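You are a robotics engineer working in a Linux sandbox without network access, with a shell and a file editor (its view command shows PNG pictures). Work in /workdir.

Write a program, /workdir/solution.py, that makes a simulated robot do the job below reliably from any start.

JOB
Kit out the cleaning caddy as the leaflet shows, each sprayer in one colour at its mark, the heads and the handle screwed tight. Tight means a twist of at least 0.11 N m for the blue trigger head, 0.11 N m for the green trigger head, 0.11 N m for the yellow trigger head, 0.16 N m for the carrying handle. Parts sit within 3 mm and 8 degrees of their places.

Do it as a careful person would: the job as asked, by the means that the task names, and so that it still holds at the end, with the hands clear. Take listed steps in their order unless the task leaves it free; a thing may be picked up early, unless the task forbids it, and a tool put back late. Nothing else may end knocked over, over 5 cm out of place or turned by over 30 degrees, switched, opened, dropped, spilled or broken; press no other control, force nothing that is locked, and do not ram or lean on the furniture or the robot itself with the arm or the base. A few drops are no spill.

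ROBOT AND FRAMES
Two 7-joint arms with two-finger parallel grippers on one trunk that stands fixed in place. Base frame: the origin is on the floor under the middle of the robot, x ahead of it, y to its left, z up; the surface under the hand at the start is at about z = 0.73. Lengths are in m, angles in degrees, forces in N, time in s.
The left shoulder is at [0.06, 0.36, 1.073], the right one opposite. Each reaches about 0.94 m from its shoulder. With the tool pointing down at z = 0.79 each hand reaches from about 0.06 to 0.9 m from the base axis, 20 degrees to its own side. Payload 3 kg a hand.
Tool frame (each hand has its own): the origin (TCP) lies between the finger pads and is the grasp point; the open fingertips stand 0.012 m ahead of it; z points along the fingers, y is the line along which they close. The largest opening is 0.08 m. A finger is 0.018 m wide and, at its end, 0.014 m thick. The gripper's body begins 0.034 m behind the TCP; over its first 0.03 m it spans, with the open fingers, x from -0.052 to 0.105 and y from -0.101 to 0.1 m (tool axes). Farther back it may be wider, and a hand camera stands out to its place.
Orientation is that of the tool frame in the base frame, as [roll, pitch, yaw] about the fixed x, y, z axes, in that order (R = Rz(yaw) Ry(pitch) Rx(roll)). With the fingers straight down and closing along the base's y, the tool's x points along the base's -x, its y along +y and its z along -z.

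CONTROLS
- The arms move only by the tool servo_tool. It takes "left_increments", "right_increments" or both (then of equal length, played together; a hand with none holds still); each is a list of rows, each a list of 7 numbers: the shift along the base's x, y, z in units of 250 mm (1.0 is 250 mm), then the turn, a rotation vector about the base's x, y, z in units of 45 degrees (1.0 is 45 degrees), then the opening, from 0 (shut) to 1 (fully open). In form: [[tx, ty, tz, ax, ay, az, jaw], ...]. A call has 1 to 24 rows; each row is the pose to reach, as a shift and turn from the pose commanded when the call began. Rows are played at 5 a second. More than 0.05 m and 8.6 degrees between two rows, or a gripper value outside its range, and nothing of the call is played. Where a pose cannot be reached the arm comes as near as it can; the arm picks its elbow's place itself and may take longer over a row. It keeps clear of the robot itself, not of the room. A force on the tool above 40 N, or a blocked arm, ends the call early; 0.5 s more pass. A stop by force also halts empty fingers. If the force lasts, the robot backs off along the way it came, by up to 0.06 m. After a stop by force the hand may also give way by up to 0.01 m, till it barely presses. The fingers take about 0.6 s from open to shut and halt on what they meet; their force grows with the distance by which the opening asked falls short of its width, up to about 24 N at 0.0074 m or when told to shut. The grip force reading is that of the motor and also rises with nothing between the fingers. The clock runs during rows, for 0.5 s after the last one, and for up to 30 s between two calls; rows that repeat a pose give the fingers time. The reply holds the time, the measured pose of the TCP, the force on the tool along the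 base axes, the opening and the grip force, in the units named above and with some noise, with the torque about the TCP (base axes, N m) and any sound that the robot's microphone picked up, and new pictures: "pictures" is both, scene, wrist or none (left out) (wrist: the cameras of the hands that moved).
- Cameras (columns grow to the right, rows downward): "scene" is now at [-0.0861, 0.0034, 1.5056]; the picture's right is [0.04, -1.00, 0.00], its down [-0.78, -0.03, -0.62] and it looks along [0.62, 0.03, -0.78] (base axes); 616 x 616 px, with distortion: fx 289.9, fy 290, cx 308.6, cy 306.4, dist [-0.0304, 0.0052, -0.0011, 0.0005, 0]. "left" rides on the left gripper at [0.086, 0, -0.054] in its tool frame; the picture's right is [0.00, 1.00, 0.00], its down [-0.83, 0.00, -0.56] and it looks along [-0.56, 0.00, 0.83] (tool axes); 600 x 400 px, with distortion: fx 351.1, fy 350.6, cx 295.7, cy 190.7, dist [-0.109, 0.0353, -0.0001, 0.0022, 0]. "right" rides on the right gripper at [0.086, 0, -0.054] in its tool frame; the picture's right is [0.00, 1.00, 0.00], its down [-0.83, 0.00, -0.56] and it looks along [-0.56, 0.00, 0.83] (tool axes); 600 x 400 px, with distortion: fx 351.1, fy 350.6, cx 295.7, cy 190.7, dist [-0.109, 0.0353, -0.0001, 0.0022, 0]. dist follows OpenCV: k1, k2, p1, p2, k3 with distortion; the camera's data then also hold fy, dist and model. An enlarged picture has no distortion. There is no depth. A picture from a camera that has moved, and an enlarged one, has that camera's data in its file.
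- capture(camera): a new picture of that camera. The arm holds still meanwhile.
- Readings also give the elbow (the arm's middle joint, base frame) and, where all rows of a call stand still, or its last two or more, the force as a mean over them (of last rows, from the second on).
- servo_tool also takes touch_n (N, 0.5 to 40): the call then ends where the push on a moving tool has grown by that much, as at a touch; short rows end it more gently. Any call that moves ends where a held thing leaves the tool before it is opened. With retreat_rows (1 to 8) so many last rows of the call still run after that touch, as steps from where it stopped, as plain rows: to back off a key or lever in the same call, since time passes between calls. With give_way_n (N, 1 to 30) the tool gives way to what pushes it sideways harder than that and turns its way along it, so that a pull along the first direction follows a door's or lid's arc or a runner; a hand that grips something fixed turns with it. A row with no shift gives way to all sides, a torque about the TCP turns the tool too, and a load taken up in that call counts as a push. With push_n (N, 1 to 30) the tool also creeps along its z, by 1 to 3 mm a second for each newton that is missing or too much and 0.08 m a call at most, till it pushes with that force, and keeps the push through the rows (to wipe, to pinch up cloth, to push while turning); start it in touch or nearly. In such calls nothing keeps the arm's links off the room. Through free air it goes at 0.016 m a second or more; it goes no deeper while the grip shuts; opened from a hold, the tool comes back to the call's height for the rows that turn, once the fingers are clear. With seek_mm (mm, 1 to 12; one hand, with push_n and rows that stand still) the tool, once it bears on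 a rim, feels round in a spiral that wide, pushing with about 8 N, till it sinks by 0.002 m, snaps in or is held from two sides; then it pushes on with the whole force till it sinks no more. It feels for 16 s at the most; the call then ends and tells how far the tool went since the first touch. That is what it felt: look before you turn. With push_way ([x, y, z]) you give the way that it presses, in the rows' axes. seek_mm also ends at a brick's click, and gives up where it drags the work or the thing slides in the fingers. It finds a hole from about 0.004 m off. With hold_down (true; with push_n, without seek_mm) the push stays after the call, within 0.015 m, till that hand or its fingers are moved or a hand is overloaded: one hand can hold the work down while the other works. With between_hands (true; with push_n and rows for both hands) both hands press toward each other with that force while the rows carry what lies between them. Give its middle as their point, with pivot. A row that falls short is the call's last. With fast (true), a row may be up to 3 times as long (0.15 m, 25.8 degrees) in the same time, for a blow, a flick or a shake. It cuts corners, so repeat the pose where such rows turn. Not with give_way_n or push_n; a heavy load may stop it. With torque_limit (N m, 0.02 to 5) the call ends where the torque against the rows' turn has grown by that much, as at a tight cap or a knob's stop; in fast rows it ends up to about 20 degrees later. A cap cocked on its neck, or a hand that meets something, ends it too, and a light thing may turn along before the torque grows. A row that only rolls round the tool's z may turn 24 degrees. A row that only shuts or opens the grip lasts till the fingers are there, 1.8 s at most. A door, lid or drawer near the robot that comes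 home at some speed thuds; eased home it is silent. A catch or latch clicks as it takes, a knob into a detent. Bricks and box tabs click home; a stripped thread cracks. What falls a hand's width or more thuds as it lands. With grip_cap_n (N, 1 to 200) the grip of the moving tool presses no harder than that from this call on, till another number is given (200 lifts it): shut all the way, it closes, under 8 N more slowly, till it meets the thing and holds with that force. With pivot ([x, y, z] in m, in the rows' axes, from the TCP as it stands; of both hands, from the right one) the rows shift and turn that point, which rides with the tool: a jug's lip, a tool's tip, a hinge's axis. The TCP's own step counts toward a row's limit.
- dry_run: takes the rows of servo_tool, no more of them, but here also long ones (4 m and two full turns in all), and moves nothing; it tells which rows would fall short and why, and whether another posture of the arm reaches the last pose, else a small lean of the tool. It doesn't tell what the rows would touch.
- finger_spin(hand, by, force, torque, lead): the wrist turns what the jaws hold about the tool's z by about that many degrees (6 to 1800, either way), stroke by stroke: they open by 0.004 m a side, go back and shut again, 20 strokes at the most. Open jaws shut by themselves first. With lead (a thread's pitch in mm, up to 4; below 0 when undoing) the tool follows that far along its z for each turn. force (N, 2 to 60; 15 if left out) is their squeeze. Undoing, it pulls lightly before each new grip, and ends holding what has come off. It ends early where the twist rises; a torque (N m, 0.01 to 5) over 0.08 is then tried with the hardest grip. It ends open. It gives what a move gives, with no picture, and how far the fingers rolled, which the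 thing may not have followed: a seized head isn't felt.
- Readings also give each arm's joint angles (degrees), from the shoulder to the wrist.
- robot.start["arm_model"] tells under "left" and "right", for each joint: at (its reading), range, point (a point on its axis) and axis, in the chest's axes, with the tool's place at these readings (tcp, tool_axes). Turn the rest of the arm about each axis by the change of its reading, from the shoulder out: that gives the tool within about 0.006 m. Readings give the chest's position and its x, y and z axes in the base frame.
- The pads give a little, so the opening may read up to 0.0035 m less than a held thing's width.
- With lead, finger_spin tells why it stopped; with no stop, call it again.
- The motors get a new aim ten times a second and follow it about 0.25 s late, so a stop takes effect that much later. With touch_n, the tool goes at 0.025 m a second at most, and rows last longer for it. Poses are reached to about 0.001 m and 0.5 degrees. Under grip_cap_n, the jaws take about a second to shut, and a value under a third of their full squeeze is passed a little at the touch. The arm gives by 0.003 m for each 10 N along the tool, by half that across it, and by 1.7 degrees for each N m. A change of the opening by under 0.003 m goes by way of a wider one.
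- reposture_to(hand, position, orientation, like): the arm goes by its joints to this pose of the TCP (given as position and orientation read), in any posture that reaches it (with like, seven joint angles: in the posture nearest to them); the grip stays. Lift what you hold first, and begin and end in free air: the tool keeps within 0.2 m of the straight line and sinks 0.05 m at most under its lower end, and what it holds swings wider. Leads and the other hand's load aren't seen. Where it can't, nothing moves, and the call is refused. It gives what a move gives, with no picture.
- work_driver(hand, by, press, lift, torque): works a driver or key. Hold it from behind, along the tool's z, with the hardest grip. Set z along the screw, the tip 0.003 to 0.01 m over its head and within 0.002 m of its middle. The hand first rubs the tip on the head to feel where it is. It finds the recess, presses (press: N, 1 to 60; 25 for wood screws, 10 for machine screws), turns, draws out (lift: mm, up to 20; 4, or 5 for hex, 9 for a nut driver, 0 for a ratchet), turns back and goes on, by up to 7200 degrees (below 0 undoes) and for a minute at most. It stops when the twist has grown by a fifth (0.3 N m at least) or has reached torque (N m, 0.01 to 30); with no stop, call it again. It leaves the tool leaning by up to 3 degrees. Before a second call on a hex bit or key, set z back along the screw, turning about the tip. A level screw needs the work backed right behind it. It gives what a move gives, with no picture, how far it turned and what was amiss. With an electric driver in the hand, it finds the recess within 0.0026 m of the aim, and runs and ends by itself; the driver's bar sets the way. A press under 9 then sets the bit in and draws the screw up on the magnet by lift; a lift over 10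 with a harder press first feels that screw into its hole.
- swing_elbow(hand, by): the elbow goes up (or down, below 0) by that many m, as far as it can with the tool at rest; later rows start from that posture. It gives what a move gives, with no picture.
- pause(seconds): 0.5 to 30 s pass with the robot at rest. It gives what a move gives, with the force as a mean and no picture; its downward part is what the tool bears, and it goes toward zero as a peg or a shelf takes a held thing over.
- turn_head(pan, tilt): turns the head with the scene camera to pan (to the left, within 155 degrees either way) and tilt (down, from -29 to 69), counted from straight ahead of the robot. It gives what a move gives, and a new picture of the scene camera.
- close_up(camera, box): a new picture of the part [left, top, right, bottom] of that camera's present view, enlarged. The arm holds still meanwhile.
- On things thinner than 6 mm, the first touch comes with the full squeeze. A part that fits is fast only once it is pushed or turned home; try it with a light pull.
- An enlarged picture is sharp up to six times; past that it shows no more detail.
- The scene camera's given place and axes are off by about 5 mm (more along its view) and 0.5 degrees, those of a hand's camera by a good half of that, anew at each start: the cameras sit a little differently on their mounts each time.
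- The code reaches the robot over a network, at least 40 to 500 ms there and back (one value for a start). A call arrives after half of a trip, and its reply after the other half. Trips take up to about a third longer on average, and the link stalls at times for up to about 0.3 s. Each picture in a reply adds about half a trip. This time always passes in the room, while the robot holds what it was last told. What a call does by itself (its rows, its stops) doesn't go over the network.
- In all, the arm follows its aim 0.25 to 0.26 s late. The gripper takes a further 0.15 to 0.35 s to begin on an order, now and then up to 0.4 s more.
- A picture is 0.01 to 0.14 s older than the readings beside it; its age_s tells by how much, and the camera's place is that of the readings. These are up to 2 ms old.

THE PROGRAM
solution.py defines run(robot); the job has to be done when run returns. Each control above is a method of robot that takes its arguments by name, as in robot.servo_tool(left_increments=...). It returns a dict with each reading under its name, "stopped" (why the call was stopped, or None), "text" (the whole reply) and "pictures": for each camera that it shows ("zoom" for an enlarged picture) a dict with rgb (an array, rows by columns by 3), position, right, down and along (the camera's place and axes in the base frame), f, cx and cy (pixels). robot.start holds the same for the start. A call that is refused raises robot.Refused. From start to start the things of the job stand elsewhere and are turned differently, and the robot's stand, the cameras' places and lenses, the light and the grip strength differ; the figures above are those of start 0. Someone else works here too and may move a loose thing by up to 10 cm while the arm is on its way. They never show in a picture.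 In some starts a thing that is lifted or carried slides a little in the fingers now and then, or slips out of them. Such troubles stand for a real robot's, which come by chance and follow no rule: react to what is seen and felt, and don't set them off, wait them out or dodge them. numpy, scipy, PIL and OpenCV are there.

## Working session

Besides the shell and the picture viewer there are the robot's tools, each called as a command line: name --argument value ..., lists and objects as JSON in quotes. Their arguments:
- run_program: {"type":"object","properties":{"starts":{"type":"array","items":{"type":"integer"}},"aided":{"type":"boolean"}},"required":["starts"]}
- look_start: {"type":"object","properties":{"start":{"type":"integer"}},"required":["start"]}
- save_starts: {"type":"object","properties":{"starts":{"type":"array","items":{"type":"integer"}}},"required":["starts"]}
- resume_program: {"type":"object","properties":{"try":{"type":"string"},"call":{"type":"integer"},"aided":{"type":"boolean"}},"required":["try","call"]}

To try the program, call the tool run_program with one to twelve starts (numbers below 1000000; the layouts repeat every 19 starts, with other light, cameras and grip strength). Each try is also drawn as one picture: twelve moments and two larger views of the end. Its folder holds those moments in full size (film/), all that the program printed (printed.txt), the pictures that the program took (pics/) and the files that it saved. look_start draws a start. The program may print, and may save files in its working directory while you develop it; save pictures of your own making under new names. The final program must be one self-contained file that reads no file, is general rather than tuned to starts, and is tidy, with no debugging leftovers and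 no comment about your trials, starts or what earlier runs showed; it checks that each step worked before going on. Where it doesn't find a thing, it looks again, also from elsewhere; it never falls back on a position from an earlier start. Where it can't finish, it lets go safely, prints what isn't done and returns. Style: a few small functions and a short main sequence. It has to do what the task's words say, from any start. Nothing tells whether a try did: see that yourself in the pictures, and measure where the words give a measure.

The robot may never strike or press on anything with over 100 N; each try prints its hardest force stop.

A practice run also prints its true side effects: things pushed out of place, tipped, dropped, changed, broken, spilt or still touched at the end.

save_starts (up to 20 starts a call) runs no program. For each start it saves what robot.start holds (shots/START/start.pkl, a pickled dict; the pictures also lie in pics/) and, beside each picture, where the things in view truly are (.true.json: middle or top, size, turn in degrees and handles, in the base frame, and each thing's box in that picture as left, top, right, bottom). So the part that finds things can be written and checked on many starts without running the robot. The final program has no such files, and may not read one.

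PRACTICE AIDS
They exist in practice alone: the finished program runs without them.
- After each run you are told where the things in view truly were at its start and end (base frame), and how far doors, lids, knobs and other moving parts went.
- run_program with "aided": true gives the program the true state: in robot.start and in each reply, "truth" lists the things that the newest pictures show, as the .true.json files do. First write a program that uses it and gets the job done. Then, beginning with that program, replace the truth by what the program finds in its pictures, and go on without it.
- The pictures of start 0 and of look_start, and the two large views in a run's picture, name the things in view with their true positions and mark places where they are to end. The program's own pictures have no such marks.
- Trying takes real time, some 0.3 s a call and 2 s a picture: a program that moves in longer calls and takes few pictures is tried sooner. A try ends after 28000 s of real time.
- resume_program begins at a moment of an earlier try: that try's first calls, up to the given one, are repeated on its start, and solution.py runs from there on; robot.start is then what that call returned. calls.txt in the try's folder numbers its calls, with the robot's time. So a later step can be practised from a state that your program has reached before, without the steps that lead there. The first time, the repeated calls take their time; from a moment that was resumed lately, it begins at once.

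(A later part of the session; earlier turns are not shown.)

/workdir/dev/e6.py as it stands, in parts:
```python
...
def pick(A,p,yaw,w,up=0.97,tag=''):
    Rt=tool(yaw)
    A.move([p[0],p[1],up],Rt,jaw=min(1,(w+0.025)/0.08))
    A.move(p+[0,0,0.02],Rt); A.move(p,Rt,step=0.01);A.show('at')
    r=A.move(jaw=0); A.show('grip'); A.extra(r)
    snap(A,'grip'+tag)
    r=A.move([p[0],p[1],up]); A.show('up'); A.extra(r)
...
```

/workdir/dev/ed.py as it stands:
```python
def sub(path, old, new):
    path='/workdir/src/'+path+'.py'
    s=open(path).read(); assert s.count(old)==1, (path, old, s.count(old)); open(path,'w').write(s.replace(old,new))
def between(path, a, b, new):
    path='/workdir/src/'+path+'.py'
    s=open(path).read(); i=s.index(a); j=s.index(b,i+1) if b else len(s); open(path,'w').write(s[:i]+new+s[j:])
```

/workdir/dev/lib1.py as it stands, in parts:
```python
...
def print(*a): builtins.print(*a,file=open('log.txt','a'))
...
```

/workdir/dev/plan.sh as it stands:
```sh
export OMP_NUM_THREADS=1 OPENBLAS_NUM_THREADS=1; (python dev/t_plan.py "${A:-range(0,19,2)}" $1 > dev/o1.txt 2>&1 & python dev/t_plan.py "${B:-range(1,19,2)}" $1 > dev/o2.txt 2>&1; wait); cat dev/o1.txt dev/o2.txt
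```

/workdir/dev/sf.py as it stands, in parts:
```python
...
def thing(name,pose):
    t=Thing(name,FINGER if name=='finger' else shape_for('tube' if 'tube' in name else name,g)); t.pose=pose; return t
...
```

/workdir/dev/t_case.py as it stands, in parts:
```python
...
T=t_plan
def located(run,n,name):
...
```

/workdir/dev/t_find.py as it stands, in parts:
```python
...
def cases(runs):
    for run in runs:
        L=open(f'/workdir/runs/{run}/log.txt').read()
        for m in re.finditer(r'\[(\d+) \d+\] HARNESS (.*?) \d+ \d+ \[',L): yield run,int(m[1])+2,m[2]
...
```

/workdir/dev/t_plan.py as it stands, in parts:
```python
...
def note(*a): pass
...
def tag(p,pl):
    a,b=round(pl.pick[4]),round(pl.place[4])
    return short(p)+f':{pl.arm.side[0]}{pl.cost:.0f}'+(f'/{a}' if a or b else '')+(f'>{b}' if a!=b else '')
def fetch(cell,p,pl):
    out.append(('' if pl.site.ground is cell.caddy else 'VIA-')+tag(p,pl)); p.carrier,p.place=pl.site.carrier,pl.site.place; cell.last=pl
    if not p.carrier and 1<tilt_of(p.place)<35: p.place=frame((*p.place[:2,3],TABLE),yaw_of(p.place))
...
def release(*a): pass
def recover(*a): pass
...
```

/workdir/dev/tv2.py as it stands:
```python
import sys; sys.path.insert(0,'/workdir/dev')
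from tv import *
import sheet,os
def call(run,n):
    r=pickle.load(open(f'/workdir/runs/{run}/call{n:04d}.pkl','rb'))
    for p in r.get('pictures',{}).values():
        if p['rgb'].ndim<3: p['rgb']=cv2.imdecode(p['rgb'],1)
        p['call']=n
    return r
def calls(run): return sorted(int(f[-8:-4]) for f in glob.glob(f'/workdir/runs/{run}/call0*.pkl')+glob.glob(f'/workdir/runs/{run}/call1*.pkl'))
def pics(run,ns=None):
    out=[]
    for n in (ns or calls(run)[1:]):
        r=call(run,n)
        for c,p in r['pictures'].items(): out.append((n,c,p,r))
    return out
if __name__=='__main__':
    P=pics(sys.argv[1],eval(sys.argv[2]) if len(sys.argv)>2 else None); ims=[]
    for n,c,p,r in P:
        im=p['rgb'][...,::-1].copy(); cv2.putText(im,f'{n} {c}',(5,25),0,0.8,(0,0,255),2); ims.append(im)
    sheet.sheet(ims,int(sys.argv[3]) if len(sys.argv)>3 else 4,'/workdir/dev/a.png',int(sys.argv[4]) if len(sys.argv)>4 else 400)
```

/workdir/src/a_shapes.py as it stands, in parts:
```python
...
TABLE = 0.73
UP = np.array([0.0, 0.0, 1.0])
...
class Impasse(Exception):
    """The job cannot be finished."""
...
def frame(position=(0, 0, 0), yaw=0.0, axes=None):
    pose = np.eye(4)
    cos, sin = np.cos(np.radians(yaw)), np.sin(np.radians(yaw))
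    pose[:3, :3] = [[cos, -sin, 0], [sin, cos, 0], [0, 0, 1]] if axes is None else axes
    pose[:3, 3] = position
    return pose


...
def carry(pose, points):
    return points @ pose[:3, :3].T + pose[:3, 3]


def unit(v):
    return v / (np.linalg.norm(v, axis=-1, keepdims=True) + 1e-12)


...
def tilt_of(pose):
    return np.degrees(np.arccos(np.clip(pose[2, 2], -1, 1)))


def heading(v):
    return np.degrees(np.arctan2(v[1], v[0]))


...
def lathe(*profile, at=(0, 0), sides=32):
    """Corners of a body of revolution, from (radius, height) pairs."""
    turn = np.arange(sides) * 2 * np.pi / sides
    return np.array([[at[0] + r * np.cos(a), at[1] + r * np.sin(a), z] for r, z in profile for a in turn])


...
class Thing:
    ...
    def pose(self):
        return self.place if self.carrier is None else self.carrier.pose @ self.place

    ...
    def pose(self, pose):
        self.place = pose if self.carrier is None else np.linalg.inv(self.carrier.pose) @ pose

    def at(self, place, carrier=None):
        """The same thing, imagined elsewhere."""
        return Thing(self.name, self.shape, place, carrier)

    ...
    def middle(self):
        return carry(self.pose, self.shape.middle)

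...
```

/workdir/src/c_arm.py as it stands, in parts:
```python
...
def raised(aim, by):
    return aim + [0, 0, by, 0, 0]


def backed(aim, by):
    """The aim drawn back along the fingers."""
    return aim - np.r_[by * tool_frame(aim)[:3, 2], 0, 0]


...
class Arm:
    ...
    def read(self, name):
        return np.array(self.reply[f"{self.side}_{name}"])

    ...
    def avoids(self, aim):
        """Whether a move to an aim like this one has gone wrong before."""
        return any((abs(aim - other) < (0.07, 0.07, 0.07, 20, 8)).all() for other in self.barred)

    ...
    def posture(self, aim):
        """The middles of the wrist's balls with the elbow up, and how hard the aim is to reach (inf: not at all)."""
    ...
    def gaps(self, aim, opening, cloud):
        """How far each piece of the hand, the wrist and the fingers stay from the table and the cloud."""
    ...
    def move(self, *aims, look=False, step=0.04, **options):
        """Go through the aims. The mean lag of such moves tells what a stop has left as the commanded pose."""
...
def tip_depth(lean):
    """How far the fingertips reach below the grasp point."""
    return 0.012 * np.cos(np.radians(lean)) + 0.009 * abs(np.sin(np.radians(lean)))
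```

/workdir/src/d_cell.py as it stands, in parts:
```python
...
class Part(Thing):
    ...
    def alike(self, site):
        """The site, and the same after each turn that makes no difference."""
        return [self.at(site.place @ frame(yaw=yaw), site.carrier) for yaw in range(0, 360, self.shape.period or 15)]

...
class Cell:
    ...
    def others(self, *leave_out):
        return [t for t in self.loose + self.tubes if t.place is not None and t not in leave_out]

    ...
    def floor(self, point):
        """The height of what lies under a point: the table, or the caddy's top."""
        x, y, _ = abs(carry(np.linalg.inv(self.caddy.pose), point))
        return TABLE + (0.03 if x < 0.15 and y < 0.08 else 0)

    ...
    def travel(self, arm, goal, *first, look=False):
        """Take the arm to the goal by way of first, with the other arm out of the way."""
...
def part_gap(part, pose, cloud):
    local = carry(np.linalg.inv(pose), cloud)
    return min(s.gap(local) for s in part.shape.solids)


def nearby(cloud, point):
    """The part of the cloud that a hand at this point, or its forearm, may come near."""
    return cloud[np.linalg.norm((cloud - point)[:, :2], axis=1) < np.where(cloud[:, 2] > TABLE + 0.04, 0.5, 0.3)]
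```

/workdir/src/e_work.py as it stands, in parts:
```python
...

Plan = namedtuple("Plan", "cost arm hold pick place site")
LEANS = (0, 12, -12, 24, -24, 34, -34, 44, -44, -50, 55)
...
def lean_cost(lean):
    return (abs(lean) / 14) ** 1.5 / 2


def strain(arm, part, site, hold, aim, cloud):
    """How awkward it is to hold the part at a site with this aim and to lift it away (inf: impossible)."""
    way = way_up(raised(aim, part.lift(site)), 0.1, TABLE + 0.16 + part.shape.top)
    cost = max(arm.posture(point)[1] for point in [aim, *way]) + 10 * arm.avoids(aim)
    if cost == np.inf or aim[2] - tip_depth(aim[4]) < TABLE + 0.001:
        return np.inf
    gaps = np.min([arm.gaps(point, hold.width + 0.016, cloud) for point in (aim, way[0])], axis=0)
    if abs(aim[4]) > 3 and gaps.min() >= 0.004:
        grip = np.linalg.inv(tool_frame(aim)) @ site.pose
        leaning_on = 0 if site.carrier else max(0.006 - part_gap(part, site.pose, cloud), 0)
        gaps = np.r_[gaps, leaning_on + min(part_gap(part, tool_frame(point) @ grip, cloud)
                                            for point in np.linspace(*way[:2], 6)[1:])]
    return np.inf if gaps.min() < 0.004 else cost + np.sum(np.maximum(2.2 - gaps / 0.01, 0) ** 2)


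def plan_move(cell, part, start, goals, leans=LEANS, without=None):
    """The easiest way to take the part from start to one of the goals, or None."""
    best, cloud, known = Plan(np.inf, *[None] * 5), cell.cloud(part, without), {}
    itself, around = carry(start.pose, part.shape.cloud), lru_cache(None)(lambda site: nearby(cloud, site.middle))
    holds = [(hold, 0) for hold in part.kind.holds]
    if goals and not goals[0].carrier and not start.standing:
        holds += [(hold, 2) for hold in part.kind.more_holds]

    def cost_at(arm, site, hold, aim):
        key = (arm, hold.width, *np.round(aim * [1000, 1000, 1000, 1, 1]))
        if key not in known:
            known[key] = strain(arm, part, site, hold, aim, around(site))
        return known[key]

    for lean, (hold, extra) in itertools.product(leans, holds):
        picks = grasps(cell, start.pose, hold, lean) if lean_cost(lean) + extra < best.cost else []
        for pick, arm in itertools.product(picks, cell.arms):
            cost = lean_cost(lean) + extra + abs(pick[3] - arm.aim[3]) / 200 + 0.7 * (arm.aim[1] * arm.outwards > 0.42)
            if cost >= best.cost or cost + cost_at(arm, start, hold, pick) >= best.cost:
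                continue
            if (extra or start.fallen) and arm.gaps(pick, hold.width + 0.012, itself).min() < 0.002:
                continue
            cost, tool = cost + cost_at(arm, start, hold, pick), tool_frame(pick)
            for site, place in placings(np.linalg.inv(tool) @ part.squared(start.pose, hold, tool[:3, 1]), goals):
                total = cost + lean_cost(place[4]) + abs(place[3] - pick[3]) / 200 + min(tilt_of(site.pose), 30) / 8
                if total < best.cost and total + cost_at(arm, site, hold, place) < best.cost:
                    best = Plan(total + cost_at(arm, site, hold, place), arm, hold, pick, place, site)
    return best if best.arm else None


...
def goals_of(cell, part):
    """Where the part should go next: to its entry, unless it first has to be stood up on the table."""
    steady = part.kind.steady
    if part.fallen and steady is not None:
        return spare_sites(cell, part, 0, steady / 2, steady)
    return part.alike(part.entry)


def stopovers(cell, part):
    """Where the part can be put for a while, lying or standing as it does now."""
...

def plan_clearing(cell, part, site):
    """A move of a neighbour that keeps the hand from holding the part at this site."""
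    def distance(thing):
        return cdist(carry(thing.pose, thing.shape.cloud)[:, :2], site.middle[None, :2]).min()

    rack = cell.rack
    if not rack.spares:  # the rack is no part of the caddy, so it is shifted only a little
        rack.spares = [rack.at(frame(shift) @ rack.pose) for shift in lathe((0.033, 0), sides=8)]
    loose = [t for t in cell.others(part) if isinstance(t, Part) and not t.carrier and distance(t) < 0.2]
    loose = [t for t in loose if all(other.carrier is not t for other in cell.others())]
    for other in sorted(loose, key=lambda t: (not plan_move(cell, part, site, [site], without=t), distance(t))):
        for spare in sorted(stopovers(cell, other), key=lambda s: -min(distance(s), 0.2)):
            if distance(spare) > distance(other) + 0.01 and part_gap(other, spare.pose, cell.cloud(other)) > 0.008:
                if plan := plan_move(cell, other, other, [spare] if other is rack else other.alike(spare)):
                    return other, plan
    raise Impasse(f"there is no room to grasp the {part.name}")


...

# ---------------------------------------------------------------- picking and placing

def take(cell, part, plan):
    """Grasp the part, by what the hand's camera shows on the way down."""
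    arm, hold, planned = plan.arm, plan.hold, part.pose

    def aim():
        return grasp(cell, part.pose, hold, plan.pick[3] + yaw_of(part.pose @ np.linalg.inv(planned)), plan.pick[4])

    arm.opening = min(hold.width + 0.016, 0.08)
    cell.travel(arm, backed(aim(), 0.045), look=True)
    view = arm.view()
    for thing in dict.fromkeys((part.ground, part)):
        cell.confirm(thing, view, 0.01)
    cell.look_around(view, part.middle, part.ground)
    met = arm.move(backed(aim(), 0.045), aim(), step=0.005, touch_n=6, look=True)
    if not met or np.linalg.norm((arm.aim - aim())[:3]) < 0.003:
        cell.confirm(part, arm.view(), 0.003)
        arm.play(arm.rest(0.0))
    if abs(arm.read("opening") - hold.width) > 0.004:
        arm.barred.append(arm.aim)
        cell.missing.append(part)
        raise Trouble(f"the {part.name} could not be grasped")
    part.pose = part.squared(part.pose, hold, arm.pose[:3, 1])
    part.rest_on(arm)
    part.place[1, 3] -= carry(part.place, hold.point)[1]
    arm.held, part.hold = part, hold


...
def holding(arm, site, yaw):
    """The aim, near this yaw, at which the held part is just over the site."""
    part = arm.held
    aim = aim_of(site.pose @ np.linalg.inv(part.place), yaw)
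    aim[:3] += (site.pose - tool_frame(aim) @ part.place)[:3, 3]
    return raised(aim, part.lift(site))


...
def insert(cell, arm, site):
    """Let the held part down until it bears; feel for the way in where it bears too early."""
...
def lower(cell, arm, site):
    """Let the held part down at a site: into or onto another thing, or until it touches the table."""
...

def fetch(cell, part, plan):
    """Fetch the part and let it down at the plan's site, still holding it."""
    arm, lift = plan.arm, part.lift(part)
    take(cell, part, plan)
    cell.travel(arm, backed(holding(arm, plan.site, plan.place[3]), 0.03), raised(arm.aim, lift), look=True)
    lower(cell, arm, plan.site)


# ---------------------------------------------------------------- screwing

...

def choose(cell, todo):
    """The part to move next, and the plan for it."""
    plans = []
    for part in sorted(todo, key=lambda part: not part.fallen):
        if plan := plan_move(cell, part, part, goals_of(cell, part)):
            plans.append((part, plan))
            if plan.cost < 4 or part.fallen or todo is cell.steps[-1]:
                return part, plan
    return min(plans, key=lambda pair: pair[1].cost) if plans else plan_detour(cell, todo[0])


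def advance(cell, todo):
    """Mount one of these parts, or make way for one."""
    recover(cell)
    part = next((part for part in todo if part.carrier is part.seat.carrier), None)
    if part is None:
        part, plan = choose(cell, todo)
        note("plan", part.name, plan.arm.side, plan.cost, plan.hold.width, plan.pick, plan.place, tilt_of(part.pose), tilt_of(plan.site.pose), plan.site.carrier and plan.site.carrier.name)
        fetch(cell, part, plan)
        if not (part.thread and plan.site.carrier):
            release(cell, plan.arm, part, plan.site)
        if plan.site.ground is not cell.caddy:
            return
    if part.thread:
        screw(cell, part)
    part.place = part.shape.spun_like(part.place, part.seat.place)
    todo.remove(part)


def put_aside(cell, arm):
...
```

View /workdir/dev/a.png

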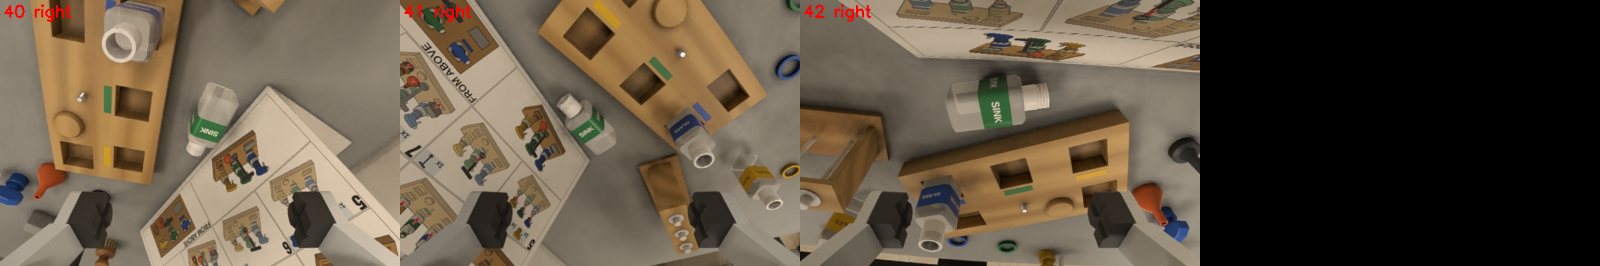

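```bash
cd /workdir; python - <<'E'
import sys; sys.path.insert(0,'dev')
from ed import *
between('e_work','def plan_clearing(cell, part, site):','# ---------------------------------------------------------------- picking and placing','''def plan_stopover(cell, part):
    """A move of the part to a place from which it can go on."""
    goals, plans = goals_of(cell, part), []
    for site in stopovers(cell, part):
        if len(plans) < 8 and (plan := plan_move(cell, part, part, part.alike(site))):
            if onward := plan_move(cell, part, site, goals):
                plans.append(plan._replace(cost=plan.cost + onward.cost))
    return min(plans, key=lambda plan: plan.cost, default=None)


def plan_clearing(cell, part, site, decisive):
    """A move of a neighbour away from the site; if decisive, of one that alone keeps the hand from there."""
    def distance(thing):
        return cdist(carry(thing.pose, thing.shape.cloud)[:, :2], site.middle[None, :2]).min()

    rack = cell.rack
    if not rack.spares:  # the rack is no part of the caddy, so it is shifted only a little
        rack.spares = [rack.at(frame(shift) @ rack.pose) for shift in lathe((0.033, 0), sides=8)]
    for other in sorted(cell.others(part), key=distance):
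        if not isinstance(other, Part) or other.carrier or any(t.carrier is other for t in cell.others()):
            continue
        if distance(other) > 0.2 or decisive and not plan_move(cell, part, site, [site], without=other):
            continue
        for spare in sorted(stopovers(cell, other), key=lambda s: -min(distance(s), 0.2)):
            if distance(spare) > distance(other) + 0.01 and part_gap(other, spare.pose, cell.cloud(other)) > 0.008:
                if plan := plan_move(cell, other, other, [spare] if other is rack else other.alike(spare)):
                    return plan
    return None


def slides(cell, part):
    """The places to which the part has room to slide, the most open ones first."""
    cloud, heights = nearby(cell.cloud(part), part.middle), carry(part.pose, part.shape.corners)[:, 2]
    walls, tall = (cloud[cloud[:, 2] > height] for height in (heights.min() + 0.003, heights.min() + 0.04))
    least, options = min(part_gap(part, part.pose, walls) - 0.002, 0.003), []
    for way in lathe((1, 0), sides=16):
        for step in range(1, 25):
            site = part.at(frame(0.005 * step * way) @ part.pose)
            gap = part_gap(part, site.pose, walls)
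            if gap < least or (abs(site.middle[:2] - (0.55, 0)) > (0.33, 0.58)).any():
                break
            if step % 6 == 0:
                options.append((cdist(site.middle[None, :2], tall[:, :2]).min(initial=0.13) + gap - step / 1500, site))
    return [site for _, site in sorted(options, key=lambda option: -option[0])]


def plan_push(cell, part, site):
    """The easiest way for the shut fingers to push the part to a site."""
    itself, cloud = carry(part.pose, part.shape.cloud), nearby(cell.cloud(part), part.middle)
    shift, offsets, best = site.middle - part.middle, itself - part.middle, None
    behind = -offsets[abs(offsets @ np.cross(UP, unit(shift))) < 0.018] @ unit(shift)
    start = part.middle - (behind.max() + 0.021) * unit(shift)
    depths = {max(z, itself[:, 2].min() + 0.003) for z in (part.middle[2] - 0.008, itself[:, 2].max() - 0.012)}
    for lean, yaw, depth, arm in itertools.product((0, 24, -24, 44, -44, 60), range(-180, 181, 20), depths, cell.arms):
        first = np.r_[start[:2], depth + tip_depth(lean), yaw, lean]
        line = np.linspace(first, first + np.r_[shift + 0.01 * unit(shift), 0, 0], 5)
        cost = lean_cost(lean) + max(arm.posture(aim)[1] for aim in line) + 10 * arm.avoids(first)
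        if cost < (best.cost if best else np.inf) and arm.gaps(first, 0, itself).min() > 0.003:
            if all(arm.gaps(aim, 0, cloud).min() > 0.0025 for aim in line):
                best = Plan(cost, part, arm, None, first, line[-1], site)
    return best


def plan_raking(cell, part):
    """A push that brings the part into the open, if possible so far that it can be grasped."""
    plans = []
    for site in slides(cell, part):
        if len(plans) < 10 and (plan := plan_push(cell, part, site)):
            if plan_move(cell, part, site, [site], leans=(0, 24, -24)):
                return plan
            plans.append(plan)
    return plans[0] if plans else None


def plan_detour(cell, part):
    """A move that brings the part nearer to being mounted, where it cannot go on directly."""
    site = part if plan_move(cell, part, part.entry, [part.entry]) else part.entry
    if site is part and plan_move(cell, part, part, [part]):
        plan = plan_stopover(cell, part)
    else:
        plan = plan_clearing(cell, part, site, decisive=True)
    if not plan and site is part and not part.carrier:
        plan = plan_raking(cell, part)
    if plan := plan or plan_clearing(cell, part, site, decisive=False):
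        return plan
    raise Impasse(f"there is no room to grasp the {part.name}")


''')
sub('e_work','"cost arm hold pick place site")','"cost part arm hold pick place site")  # without a hold, the part is pushed')
sub('e_work','Plan(np.inf, *[None] * 5)','Plan(np.inf, *[None] * 6)')
sub('e_work','best = Plan(total + cost_at(arm, site, hold, place), arm, hold','best = Plan(total + cost_at(arm, site, hold, place), part, arm, hold')
sub('e_work','''def take(cell, part, plan):
    """Grasp the part, by what the hand's camera shows on the way down."""
    arm, hold, planned = plan.arm, plan.hold, part.pose
''','''def take(cell, plan):
    """Grasp the part, by what the hand's camera shows on the way down."""
    arm, hold, part, planned = plan.arm, plan.hold, plan.part, plan.part.pose
''')
between('e_work','def fetch(cell, part, plan):','# ---------------------------------------------------------------- screwing','''def fetch(cell, plan):
    """Fetch the part and let it down at the plan's site, still holding it."""
    arm, lift = plan.arm, plan.part.lift(plan.part)
    take(cell, plan)
    cell.travel(arm, backed(holding(arm, plan.site, plan.place[3]), 0.03), raised(arm.aim, lift), look=True)
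    lower(cell, arm, plan.site)


def push(cell, plan):
    """Push the part along with the fingertips, gently, and leave it to be looked for."""
    arm, part = plan.arm, plan.part
    arm.opening = 0.001
    cell.travel(arm, backed(plan.pick, 0.045))
    cell.missing.append(part)
    if arm.move(plan.pick, step=0.005, touch_n=4) or arm.move(plan.place, step=0.005, touch_n=4):
        arm.barred.append(plan.pick)
    gone = unit(plan.place[:3] - plan.pick[:3]) * np.linalg.norm((arm.aim - plan.pick)[:2])
    part.pose = frame(gone) @ part.pose
    arm.move(backed(arm.aim - np.r_[0.004 * unit(gone), 0, 0], 0.045), step=0.01)


''')
sub('e_work','''        take(cell, part, plan)
    arm, arm.held''','''        take(cell, plan)
    arm, arm.held''')
between('e_work','def choose(cell, todo):','    if part.thread:\n        screw','''def choose(cell, todo):
    """The plan for the next move."""
    plans = []
    for part in sorted(todo, key=lambda part: not part.fallen):
        if plan := plan_move(cell, part, part, goals_of(cell, part)):
            plans.append(plan)
            if plan.cost < 4 or part.fallen or todo is cell.steps[-1]:
                return plan
        elif part.fallen:
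            return plan_detour(cell, part)
    return min(plans, key=lambda plan: plan.cost) if plans else plan_detour(cell, todo[0])


def advance(cell, todo):
    """Mount one of these parts, or make way for one."""
    recover(cell)
    part = next((part for part in todo if part.carrier is part.seat.carrier), None)
    if part is None:
        plan = choose(cell, todo)
        part = plan.part
        note("plan", part.name, plan.arm.side, plan.cost, plan.hold and plan.hold.width, plan.pick, plan.place, tilt_of(part.pose), tilt_of(plan.site.pose), plan.site.carrier and plan.site.carrier.name)
        if not plan.hold:
            return push(cell, plan)
        fetch(cell, plan)
        if not (part.thread and plan.site.carrier):
            release(cell, plan.arm, part, plan.site)
        if plan.site.ground is not cell.caddy:
            return
''')
s=open('dev/t_plan.py').read()
s=s.replace("def fetch(cell,p,pl):\n","def push(cell,pl):\n    p=pl.part; out.append('PUSH-'+tag(p,pl)+f'[{np.linalg.norm(pl.site.middle-p.middle)*100:.0f}]'); p.place=pl.site.place; c=carry(p.pose,p.shape.corners)\n    p.place=frame((0,0,max(cell.floor(q) for q in c[::7])+0.001-c[:,2].min()))@p.place\ndef fetch(cell,pl):\n    p=pl.part\n")
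open('dev/t_plan.py','w').write(s)
E
export OMP_NUM_THREADS=1; python dev/t_case.py 021_start104 021_start105 021_start111 & python dev/t_case.py 021_start108; wait
```

```text
021_start104 e green bottle 51s PUSH-t:l2/-24[3] PUSH-t:l1/24[12] t:l13/-12>72
021_start105 he blue bottle 2s PUSH-t:r4/44[9] t:l9/-24>60
021_start111 green bottle 54s PUSH-gb:r0[6] PUSH-gb:l0[3] PUSH-gb:r0[3] PUSH-gb:l0[3] PUSH-gb:r0[3] PUSH-gb:l0[3] PUSH-gb:r0[3] PUSH-gb:l0[3]
021_start108  yellow bottle 419s PUSH-t:l1/24[6] PUSH-t:l0[3] PUSH-t:l0[3] PUSH-t:l0[3] PUSH-t:l0[3] PUSH-t:l0[3] PUSH-t:l0[3] PUSH-t:l0[3]
```

```bash
cd /workdir; python - <<'E'
import sys; sys.path.insert(0,'dev')
from ed import *
sub('e_work','aim[2] - tip_depth(aim[4]) < TABLE + 0.001:','aim[2] - tip_depth(aim[4]) < TABLE - 0.004:')
E
cat > dev/x.py <<'E'
from t_case import *
np.set_printoptions(precision=3,suppress=True,linewidth=200)
for run,n,name in t_find.cases(sys.argv[1:]):
    cell,p=located(run,n,name); T.out=[]
    if not p.fallen: continue
    for k in range(3):
        t0=time.process_time(); own=T.plan_move(cell,p,p,[p]); goals=T.goals_of(cell,p); direct=T.plan_move(cell,p,p,goals)
        print(run,p.middle,round(T.heading(p.pose[:,2])),'own',own and (round(own.cost),own.hold.width,own.pick),'direct',direct and round(direct.cost),len(goals),round(time.process_time()-t0))
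        if own and not direct:
            S=T.stopovers(cell,p); print(len(S),[(bool(T.plan_move(cell,p,p,p.alike(s))),bool(T.plan_move(cell,p,s,goals))) for s in S[:12]],round(time.process_time()-t0)); break
        if direct: break
        T.push(cell,T.plan_raking(cell,p)); print(T.out[-1],round(time.process_time()-t0))
E
export OMP_NUM_THREADS=1; python dev/x.py 021_start111 & python dev/x.py 021_start108; wait
```

```text
021_start108 [ 0.654 -0.018  0.741] -30 own (8, 0.006, array([  0.614,   0.006,   0.745, -30.423,  12.   ])) direct None 24 1
52 [(True, True), (True, True), (True, True), (True, True), (True, True), (True, True), (True, True), (True, True), (True, True), (True, True), (True, True), (True, True)] 19
021_start111 [ 0.723 -0.028  0.752] -74 own None direct None 180 1
PUSH-gb:r0[6] 7
021_start111 [0.7   0.027 0.754] -74 own None direct None 180 1
PUSH-gb:l0[3] 8
021_start111 [ 0.7   -0.003  0.754] -74 own None direct None 180 1
PUSH-gb:r0[3] 5
```

```bash
cd /workdir; python - <<'E'
import sys; sys.path.insert(0,'dev')
from ed import *
between('e_work','def slides(cell, part):','    depths = {','''def slides(cell, part):
    """Where the part has room to slide or swing to, the most open places first, each with the point to push at."""
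    cloud, heights = nearby(cell.cloud(part), part.middle), carry(part.pose, part.shape.corners)[:, 2]
    walls, tall = (cloud[cloud[:, 2] > height] for height in (heights.min() + 0.003, heights.min() + 0.04))
    least, options = min(part_gap(part, part.pose, walls) - 0.002, 0.003), []
    paths = [(part.middle, [frame(0.005 * step * way) for step in range(1, 49)]) for way in lathe((1, 0), sides=16)]
    for ends, way in itertools.product(((0.15, 0.7), (0.85, 0.3)), (-5, 5)) if part.fallen else ():
        point, pivot = carry(part.pose, np.outer(ends, part.shape.top * UP))
        paths.append((point, [frame(pivot, way * step) @ frame(-pivot) for step in range(1, 13)]))
    for point, path in paths:
        for step, change in enumerate(path, 1):
            site = part.at(change @ part.pose)
            gap = part_gap(part, site.pose, walls)
            if gap < least or (abs(site.middle[:2] - (0.55, 0)) > (0.33, 0.58)).any():
                break
            if step in (6, 12, 18, 24, 36, 48):
                room = cdist(site.middle[None, :2], tall[:, :2]).min(initial=0.13) + gap - step / 1500
                options.append((room, site, point, carry(change, point) - point))
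    return [option[1:] for option in sorted(options, key=lambda option: -option[0])]


def plan_push(cell, part, site, point, shift):
    """The easiest way for the shut fingers to bring the part to a site by shifting this point of it."""
    itself, cloud = carry(part.pose, part.shape.cloud), nearby(cell.cloud(part), point + shift / 2)
    offsets, best = itself - point, None
    behind = -offsets[abs(offsets @ np.cross(UP, unit(shift))) < 0.018] @ unit(shift)
    start = point - (behind.max() + 0.021) * unit(shift)
''')
sub('e_work','''np.r_[shift + 0.01 * unit(shift), 0, 0], 5)''','''np.r_[shift + 0.01 * unit(shift), 0, 0], 7)''')
between('e_work','''    plans = []
    for site in slides(cell, part):''','def plan_detour','''    options = slides(cell, part)
    helpful = (option for option in options if plan_move(cell, part, option[0], option[:1], leans=(0, 24, -24)))
    return next(filter(None, (plan_push(cell, part, *option) for option in itertools.chain(helpful, options))), None)


''')
E
export OMP_NUM_THREADS=1; python dev/t_case.py 021_start104 021_start111; A="range(0,19,4)" B="range(1,19,4)" timeout 560 bash dev/plan.sh 1 | sed -E 's/\| [^|]*ring[^|]*//g; s/\| .r~0[^|]*//g' | cut -c1-700
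```

```text
021_start104 e green bottle 34s PUSH-t:l2/-24[3] VIA-t:l20/24 t:l9/34>-50
021_start111 green bottle 12s PUSH-gb:r1[12] VIA-gb:l13 VIA-gb:l6/34>-55 gb:l0
Still running in the background as job /tmp/bash_jobs.1000/f644c6d069ec (pid 7190).
```

```bash
cd /workdir; ls; cat build.sh; wc src/*; pgrep -af t_plan; echo; cut -c1-220 dev/o1.txt | tail -50; echo; cut -c1-220 dev/o2.txt | tail -50
```

```text
build.sh
dev
pics
runs
shots
solution.py
src
src_old1
src_old2
start0
#!/bin/bash
cd /workdir
cat src/a_shapes.py src/b_vision.py src/c_arm.py src/d_cell.py src/e_work.py src/z_debug.py > solution.py
if [ -n "$1" ]; then echo "RESUME = ('$1', $2)" >> solution.py; fi
if [ -n "$D" ]; then echo "DROPS = $D" >> solution.py; fi
if [ -n "$K" ]; then echo "KINDS = '$K'.split()" >> solution.py; fi
python -m pyflakes solution.py 2>/dev/null | grep -v "redefinition\|multiple imports"; python -c "import solution"
  333  1658 13486 src/a_shapes.py
  341  2243 17756 src/b_vision.py
  217  1330 10989 src/c_arm.py
  362  2387 19607 src/d_cell.py
  548  3157 25948 src/e_work.py
  105   770  6512 src/z_debug.py
 1906 11545 94298 total

0 172s | bb~90@0.70,0.20 VIA-bb:l8/12>-64 bb:l2/24 | gb~90@0.54,0.02C VIA-gb:l6/-24>66 gb:l3/24 | yb~90@0.60,-0.10C VIA-yb:l11/-12>78 yb:r0 | br~0@0.49,0.19 br:l1 | gr~0@0.35,0.32 gr:l2/12 | yr~0@0.53,0.02C yr:l2 | t~84@
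4 113s | bb~90@0.61,0.00C VIA-bb:r8/12>-64 bb:r0 | gb~90@0.63,0.12C VIA-gb:l7/-24>66 gb:r1 | yb~90@0.31,0.36 VIA-yb:r9/-24>66 yb:r2/24 | br~0@0.57,0.14C br:l1 | gr~0@0.64,0.21 gr:l1 | yr~0@0.45,0.20 yr:l1 | t~84@0.54,0.2
8 201s | bb~90@0.43,0.52 VIA-bb:l10/24>-52 bb:l0 | gb~90@0.44,-0.01C VIA-gb:r8/12>-64 gb:r0 | yb~90@0.60,0.03 PUSH-yb:l0[1] VIA-yb:r17/0>76 yb:r0 | br~0@0.35,0.56 br:l1 | gr~0@0.40,0.44 gr:l1 | yr~0@0.36,0.08C yr:l2 | t~

1 229s | bb~90@0.39,0.10C VIA-bb:r6/24>-66 bb:r0 | gb~90@0.47,0.26 VIA-gb:l8/12>-64 gb:l1 | yb~90@0.37,0.30 VIA-yb:l8/34>-56 yb:l1 | br~0@0.35,0.20 br:r5 | gr~0@0.46,0.22 gr:r2 | yr~0@0.53,0.15 yr:l3/-12 | t~84@0.51,0.18
5 216s | bb~90@0.55,0.02C VIA-bb:r9/34>-49 bb:r0 | gb~90@0.37,0.52 VIA-gb:l7/-24>59 gb:l1/12 | yb~90@0.38,-0.00C VIA-yb:r9/-12>78 yb:r0 | br~0@0.51,-0.14 br:r10/-24 | gr~0@0.55,0.04C gr:l2 | yr~0@0.38,0.15 yr:l4 | t~84@0
```

```bash
cd /workdir; cat dev/o1.txt dev/o2.txt; cat /tmp/bash_jobs.1000/f644c6d069ec/std*; cat dev/plan.sh
```

```text
0 172s | bb~90@0.70,0.20 VIA-bb:l8/12>-64 bb:l2/24 | gb~90@0.54,0.02C VIA-gb:l6/-24>66 gb:l3/24 | yb~90@0.60,-0.10C VIA-yb:l11/-12>78 yb:r0 | br~0@0.49,0.19 br:l1 | gr~0@0.35,0.32 gr:l2/12 | yr~0@0.53,0.02C yr:l2 | t~84@0.62,0.29 VIA-t:l17/12 t:l9/34>-50 | t~84@0.57,0.25 PUSH-t:l1/24[18] t:l10/44>-40 | t~84@0.58,0.05C VIA-t:r19/12 t:l10/34>-50 | bh~75@0.66,0.02C PUSH-bh:l0[9] VIA-bru:r5 VIA-bh:r11/0>63 bh:l2 | gh~75@0.54,-0.38 VIA-gh:r12/0>63 gh:r2 | yh~75@0.55,-0.10C PUSH-yh:l0[9] VIA-yh:r8/-12>57 yh:l1 | han~94@0.57,-0.03C VIA-fun:l0 FAIL there is no room t | bru~90@0.52,-0.13C VIA-bru:l7/34>-46 bru:r2/-12 | pum~90@0.59,0.05C PUSH-pum:r3/44[0] FAIL there is no room t | fun~112@0.46,-0.11 PUSH-fun:l0[6] VIA-fun:r13/-24>64 fun:l12/55
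4 113s | bb~90@0.61,0.00C VIA-bb:r8/12>-64 bb:r0 | gb~90@0.63,0.12C VIA-gb:l7/-24>66 gb:r1 | yb~90@0.31,0.36 VIA-yb:r9/-24>66 yb:r2/24 | br~0@0.57,0.14C br:l1 | gr~0@0.64,0.21 gr:l1 | yr~0@0.45,0.20 yr:l1 | t~84@0.54,0.21 t:l12/24>-60 | t~84@0.51,0.47 PUSH-t:l4/-24[9] t:l9/34>-50 | t~84@0.52,0.34 VIA-t:l18 t:r10/-24>60 | bh~75@0.48,-0.18 PUSH-bh:l1/24[24] VIA-bh:r5/34>-41 VIA-bh:r5/34 bh:l1 | gh~75@0.47,-0.09 VIA-han:l1 VIA-gh:r10/34>-41 gh:r1 | yh~102@0.40,-0.16 VIA-yh:l20/12 VIA-yh:l11/44>-46 yh:l2/12 (yh:l0) | han~94@0.43,-0.13 VIA-han:r12/24>-70 han:r3/24 (han:l0) | bru~90@0.41,0.11C VIA-bru:l7/-44>46 bru:l3/-12 | pum~90@0.69,0.12 PUSH-pum:l0[12] VIA-pum:l10/34>-42 pum:l6/34 | fun~112@0.41,-0.08 VIA-fun:l10/44>-44 fun:l9/-44
8 201s | bb~90@0.43,0.52 VIA-bb:l10/24>-52 bb:l0 | gb~90@0.44,-0.01C VIA-gb:r8/12>-64 gb:r0 | yb~90@0.60,0.03 PUSH-yb:l0[1] VIA-yb:r17/0>76 yb:r0 | br~0@0.35,0.56 br:l1 | gr~0@0.40,0.44 gr:l1 | yr~0@0.36,0.08C yr:l2 | t~84@0.52,0.21C FAIL there is no room t | t~84@0.46,0.24 FAIL there is no room t | t~84@0.47,0.28 VIA-rac:l0 VIA-t:l14 t:l9/-24>60 | bh~102@0.39,0.13C PUSH-bh:r1/24[6] PUSH-bh:l1/24[18] VIA-bh:r15/-24>66 bh:r1 | gh~75@0.43,-0.06C VIA-gh:r9/34>-41 gh:r1 | yh~75@0.47,-0.10 VIA-yh:r5/44>-25 yh:r1 | han~94@0.60,0.06 PUSH-han:r0[18] VIA-han:r10/34>-60 han:r1 | bru~90@0.30,-0.32 VIA-bru:r6/44>-46 bru:r2/-12 | pum~90@0.46,0.14C PUSH-pum:l4/60[0] FAIL there is no room t | fun~112@0.24,-0.19 VIA-fun:l12/-24>64 fun:r12/55
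1 229s | bb~90@0.39,0.10C VIA-bb:r6/24>-66 bb:r0 | gb~90@0.47,0.26 VIA-gb:l8/12>-64 gb:l1 | yb~90@0.37,0.30 VIA-yb:l8/34>-56 yb:l1 | br~0@0.35,0.20 br:r5 | gr~0@0.46,0.22 gr:r2 | yr~0@0.53,0.15 yr:l3/-12 | t~84@0.51,0.18 PUSH-t:l1/24[6] t:r10/34>-50 | t~84@0.68,0.35 VIA-t:l16/-12 t:l9/34>-50 | t~84@0.65,0.33 VIA-t:l17 t:l10/34>-50 | bh~102@0.45,-0.12 VIA-bh:l23/12 VIA-bh:l11/-24>66 bh:l2 | gh~102@0.46,-0.12 VIA-gh:l20 VIA-gh:r11/44>-46 gh:r1 | yh~75@0.38,-0.07 VIA-yh:l6/34>-41 yh:r2 | han~94@0.62,-0.10 VIA-han:r14 VIA-han:r9/34>-60 han:r1 | bru~90@0.53,-0.09 VIA-bru:r16 VIA-bru:r7/44>-46 bru:r3/-24 | pum~90@0.46,-0.10 VIA-pum:r11 VIA-pum:r7/34>-42 pum:l8/34 | fun~112@0.45,-0.22 VIA-fun:r11/34>-54 fun:r8/-44
5 216s | bb~90@0.55,0.02C VIA-bb:r9/34>-49 bb:r0 | gb~90@0.37,0.52 VIA-gb:l7/-24>59 gb:l1/12 | yb~90@0.38,-0.00C VIA-yb:r9/-12>78 yb:r0 | br~0@0.51,-0.14 br:r10/-24 | gr~0@0.55,0.04C gr:l2 | yr~0@0.38,0.15 yr:l4 | t~84@0.53,0.09 VIA-t:l16 t:l9/24>-60 | t~84@0.48,0.01C PUSH-t:l1/24[6] VIA-t:l22/12 t:l9/-24>60 | t~84@0.54,0.25 VIA-t:l18/12 t:l9/-24>60 | bh~75@0.45,-0.20 VIA-bh:l9/24>-39 VIA-bh:l4/24 bh:l1 | gh~75@0.44,-0.50 VIA-gh:r5/34>-41 gh:r1 | yh~102@0.35,-0.09 VIA-yh:l13/44>-46 yh:l4/24 (yh:l0) | han~94@0.59,-0.31 VIA-han:r15 VIA-han:r9/-24>70 han:r1 | bru~90@0.31,-0.32 VIA-bru:l11/-12>68 bru:l5/34 | pum~90@0.59,-0.04C PUSH-pum:l3/44[18] VIA-pum:l14 VIA-pum:r7/44>-39 VIA-pum:r8 pum:l7/-34 | fun~112@0.39,-0.20 VIA-fun:r10/-24>64 fun:l12/-44
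021_start104 e green bottle 34s PUSH-t:l2/-24[3] VIA-t:l20/24 t:l9/34>-50
021_start111 green bottle 12s PUSH-gb:r1[12] VIA-gb:l13 VIA-gb:l6/34>-55 gb:l0
export OMP_NUM_THREADS=1 OPENBLAS_NUM_THREADS=1; (python dev/t_plan.py "${A:-range(0,19,2)}" $1 > dev/o1.txt 2>&1 & python dev/t_plan.py "${B:-range(1,19,2)}" $1 > dev/o2.txt 2>&1; wait); cat dev/o1.txt dev/o2.txt
```

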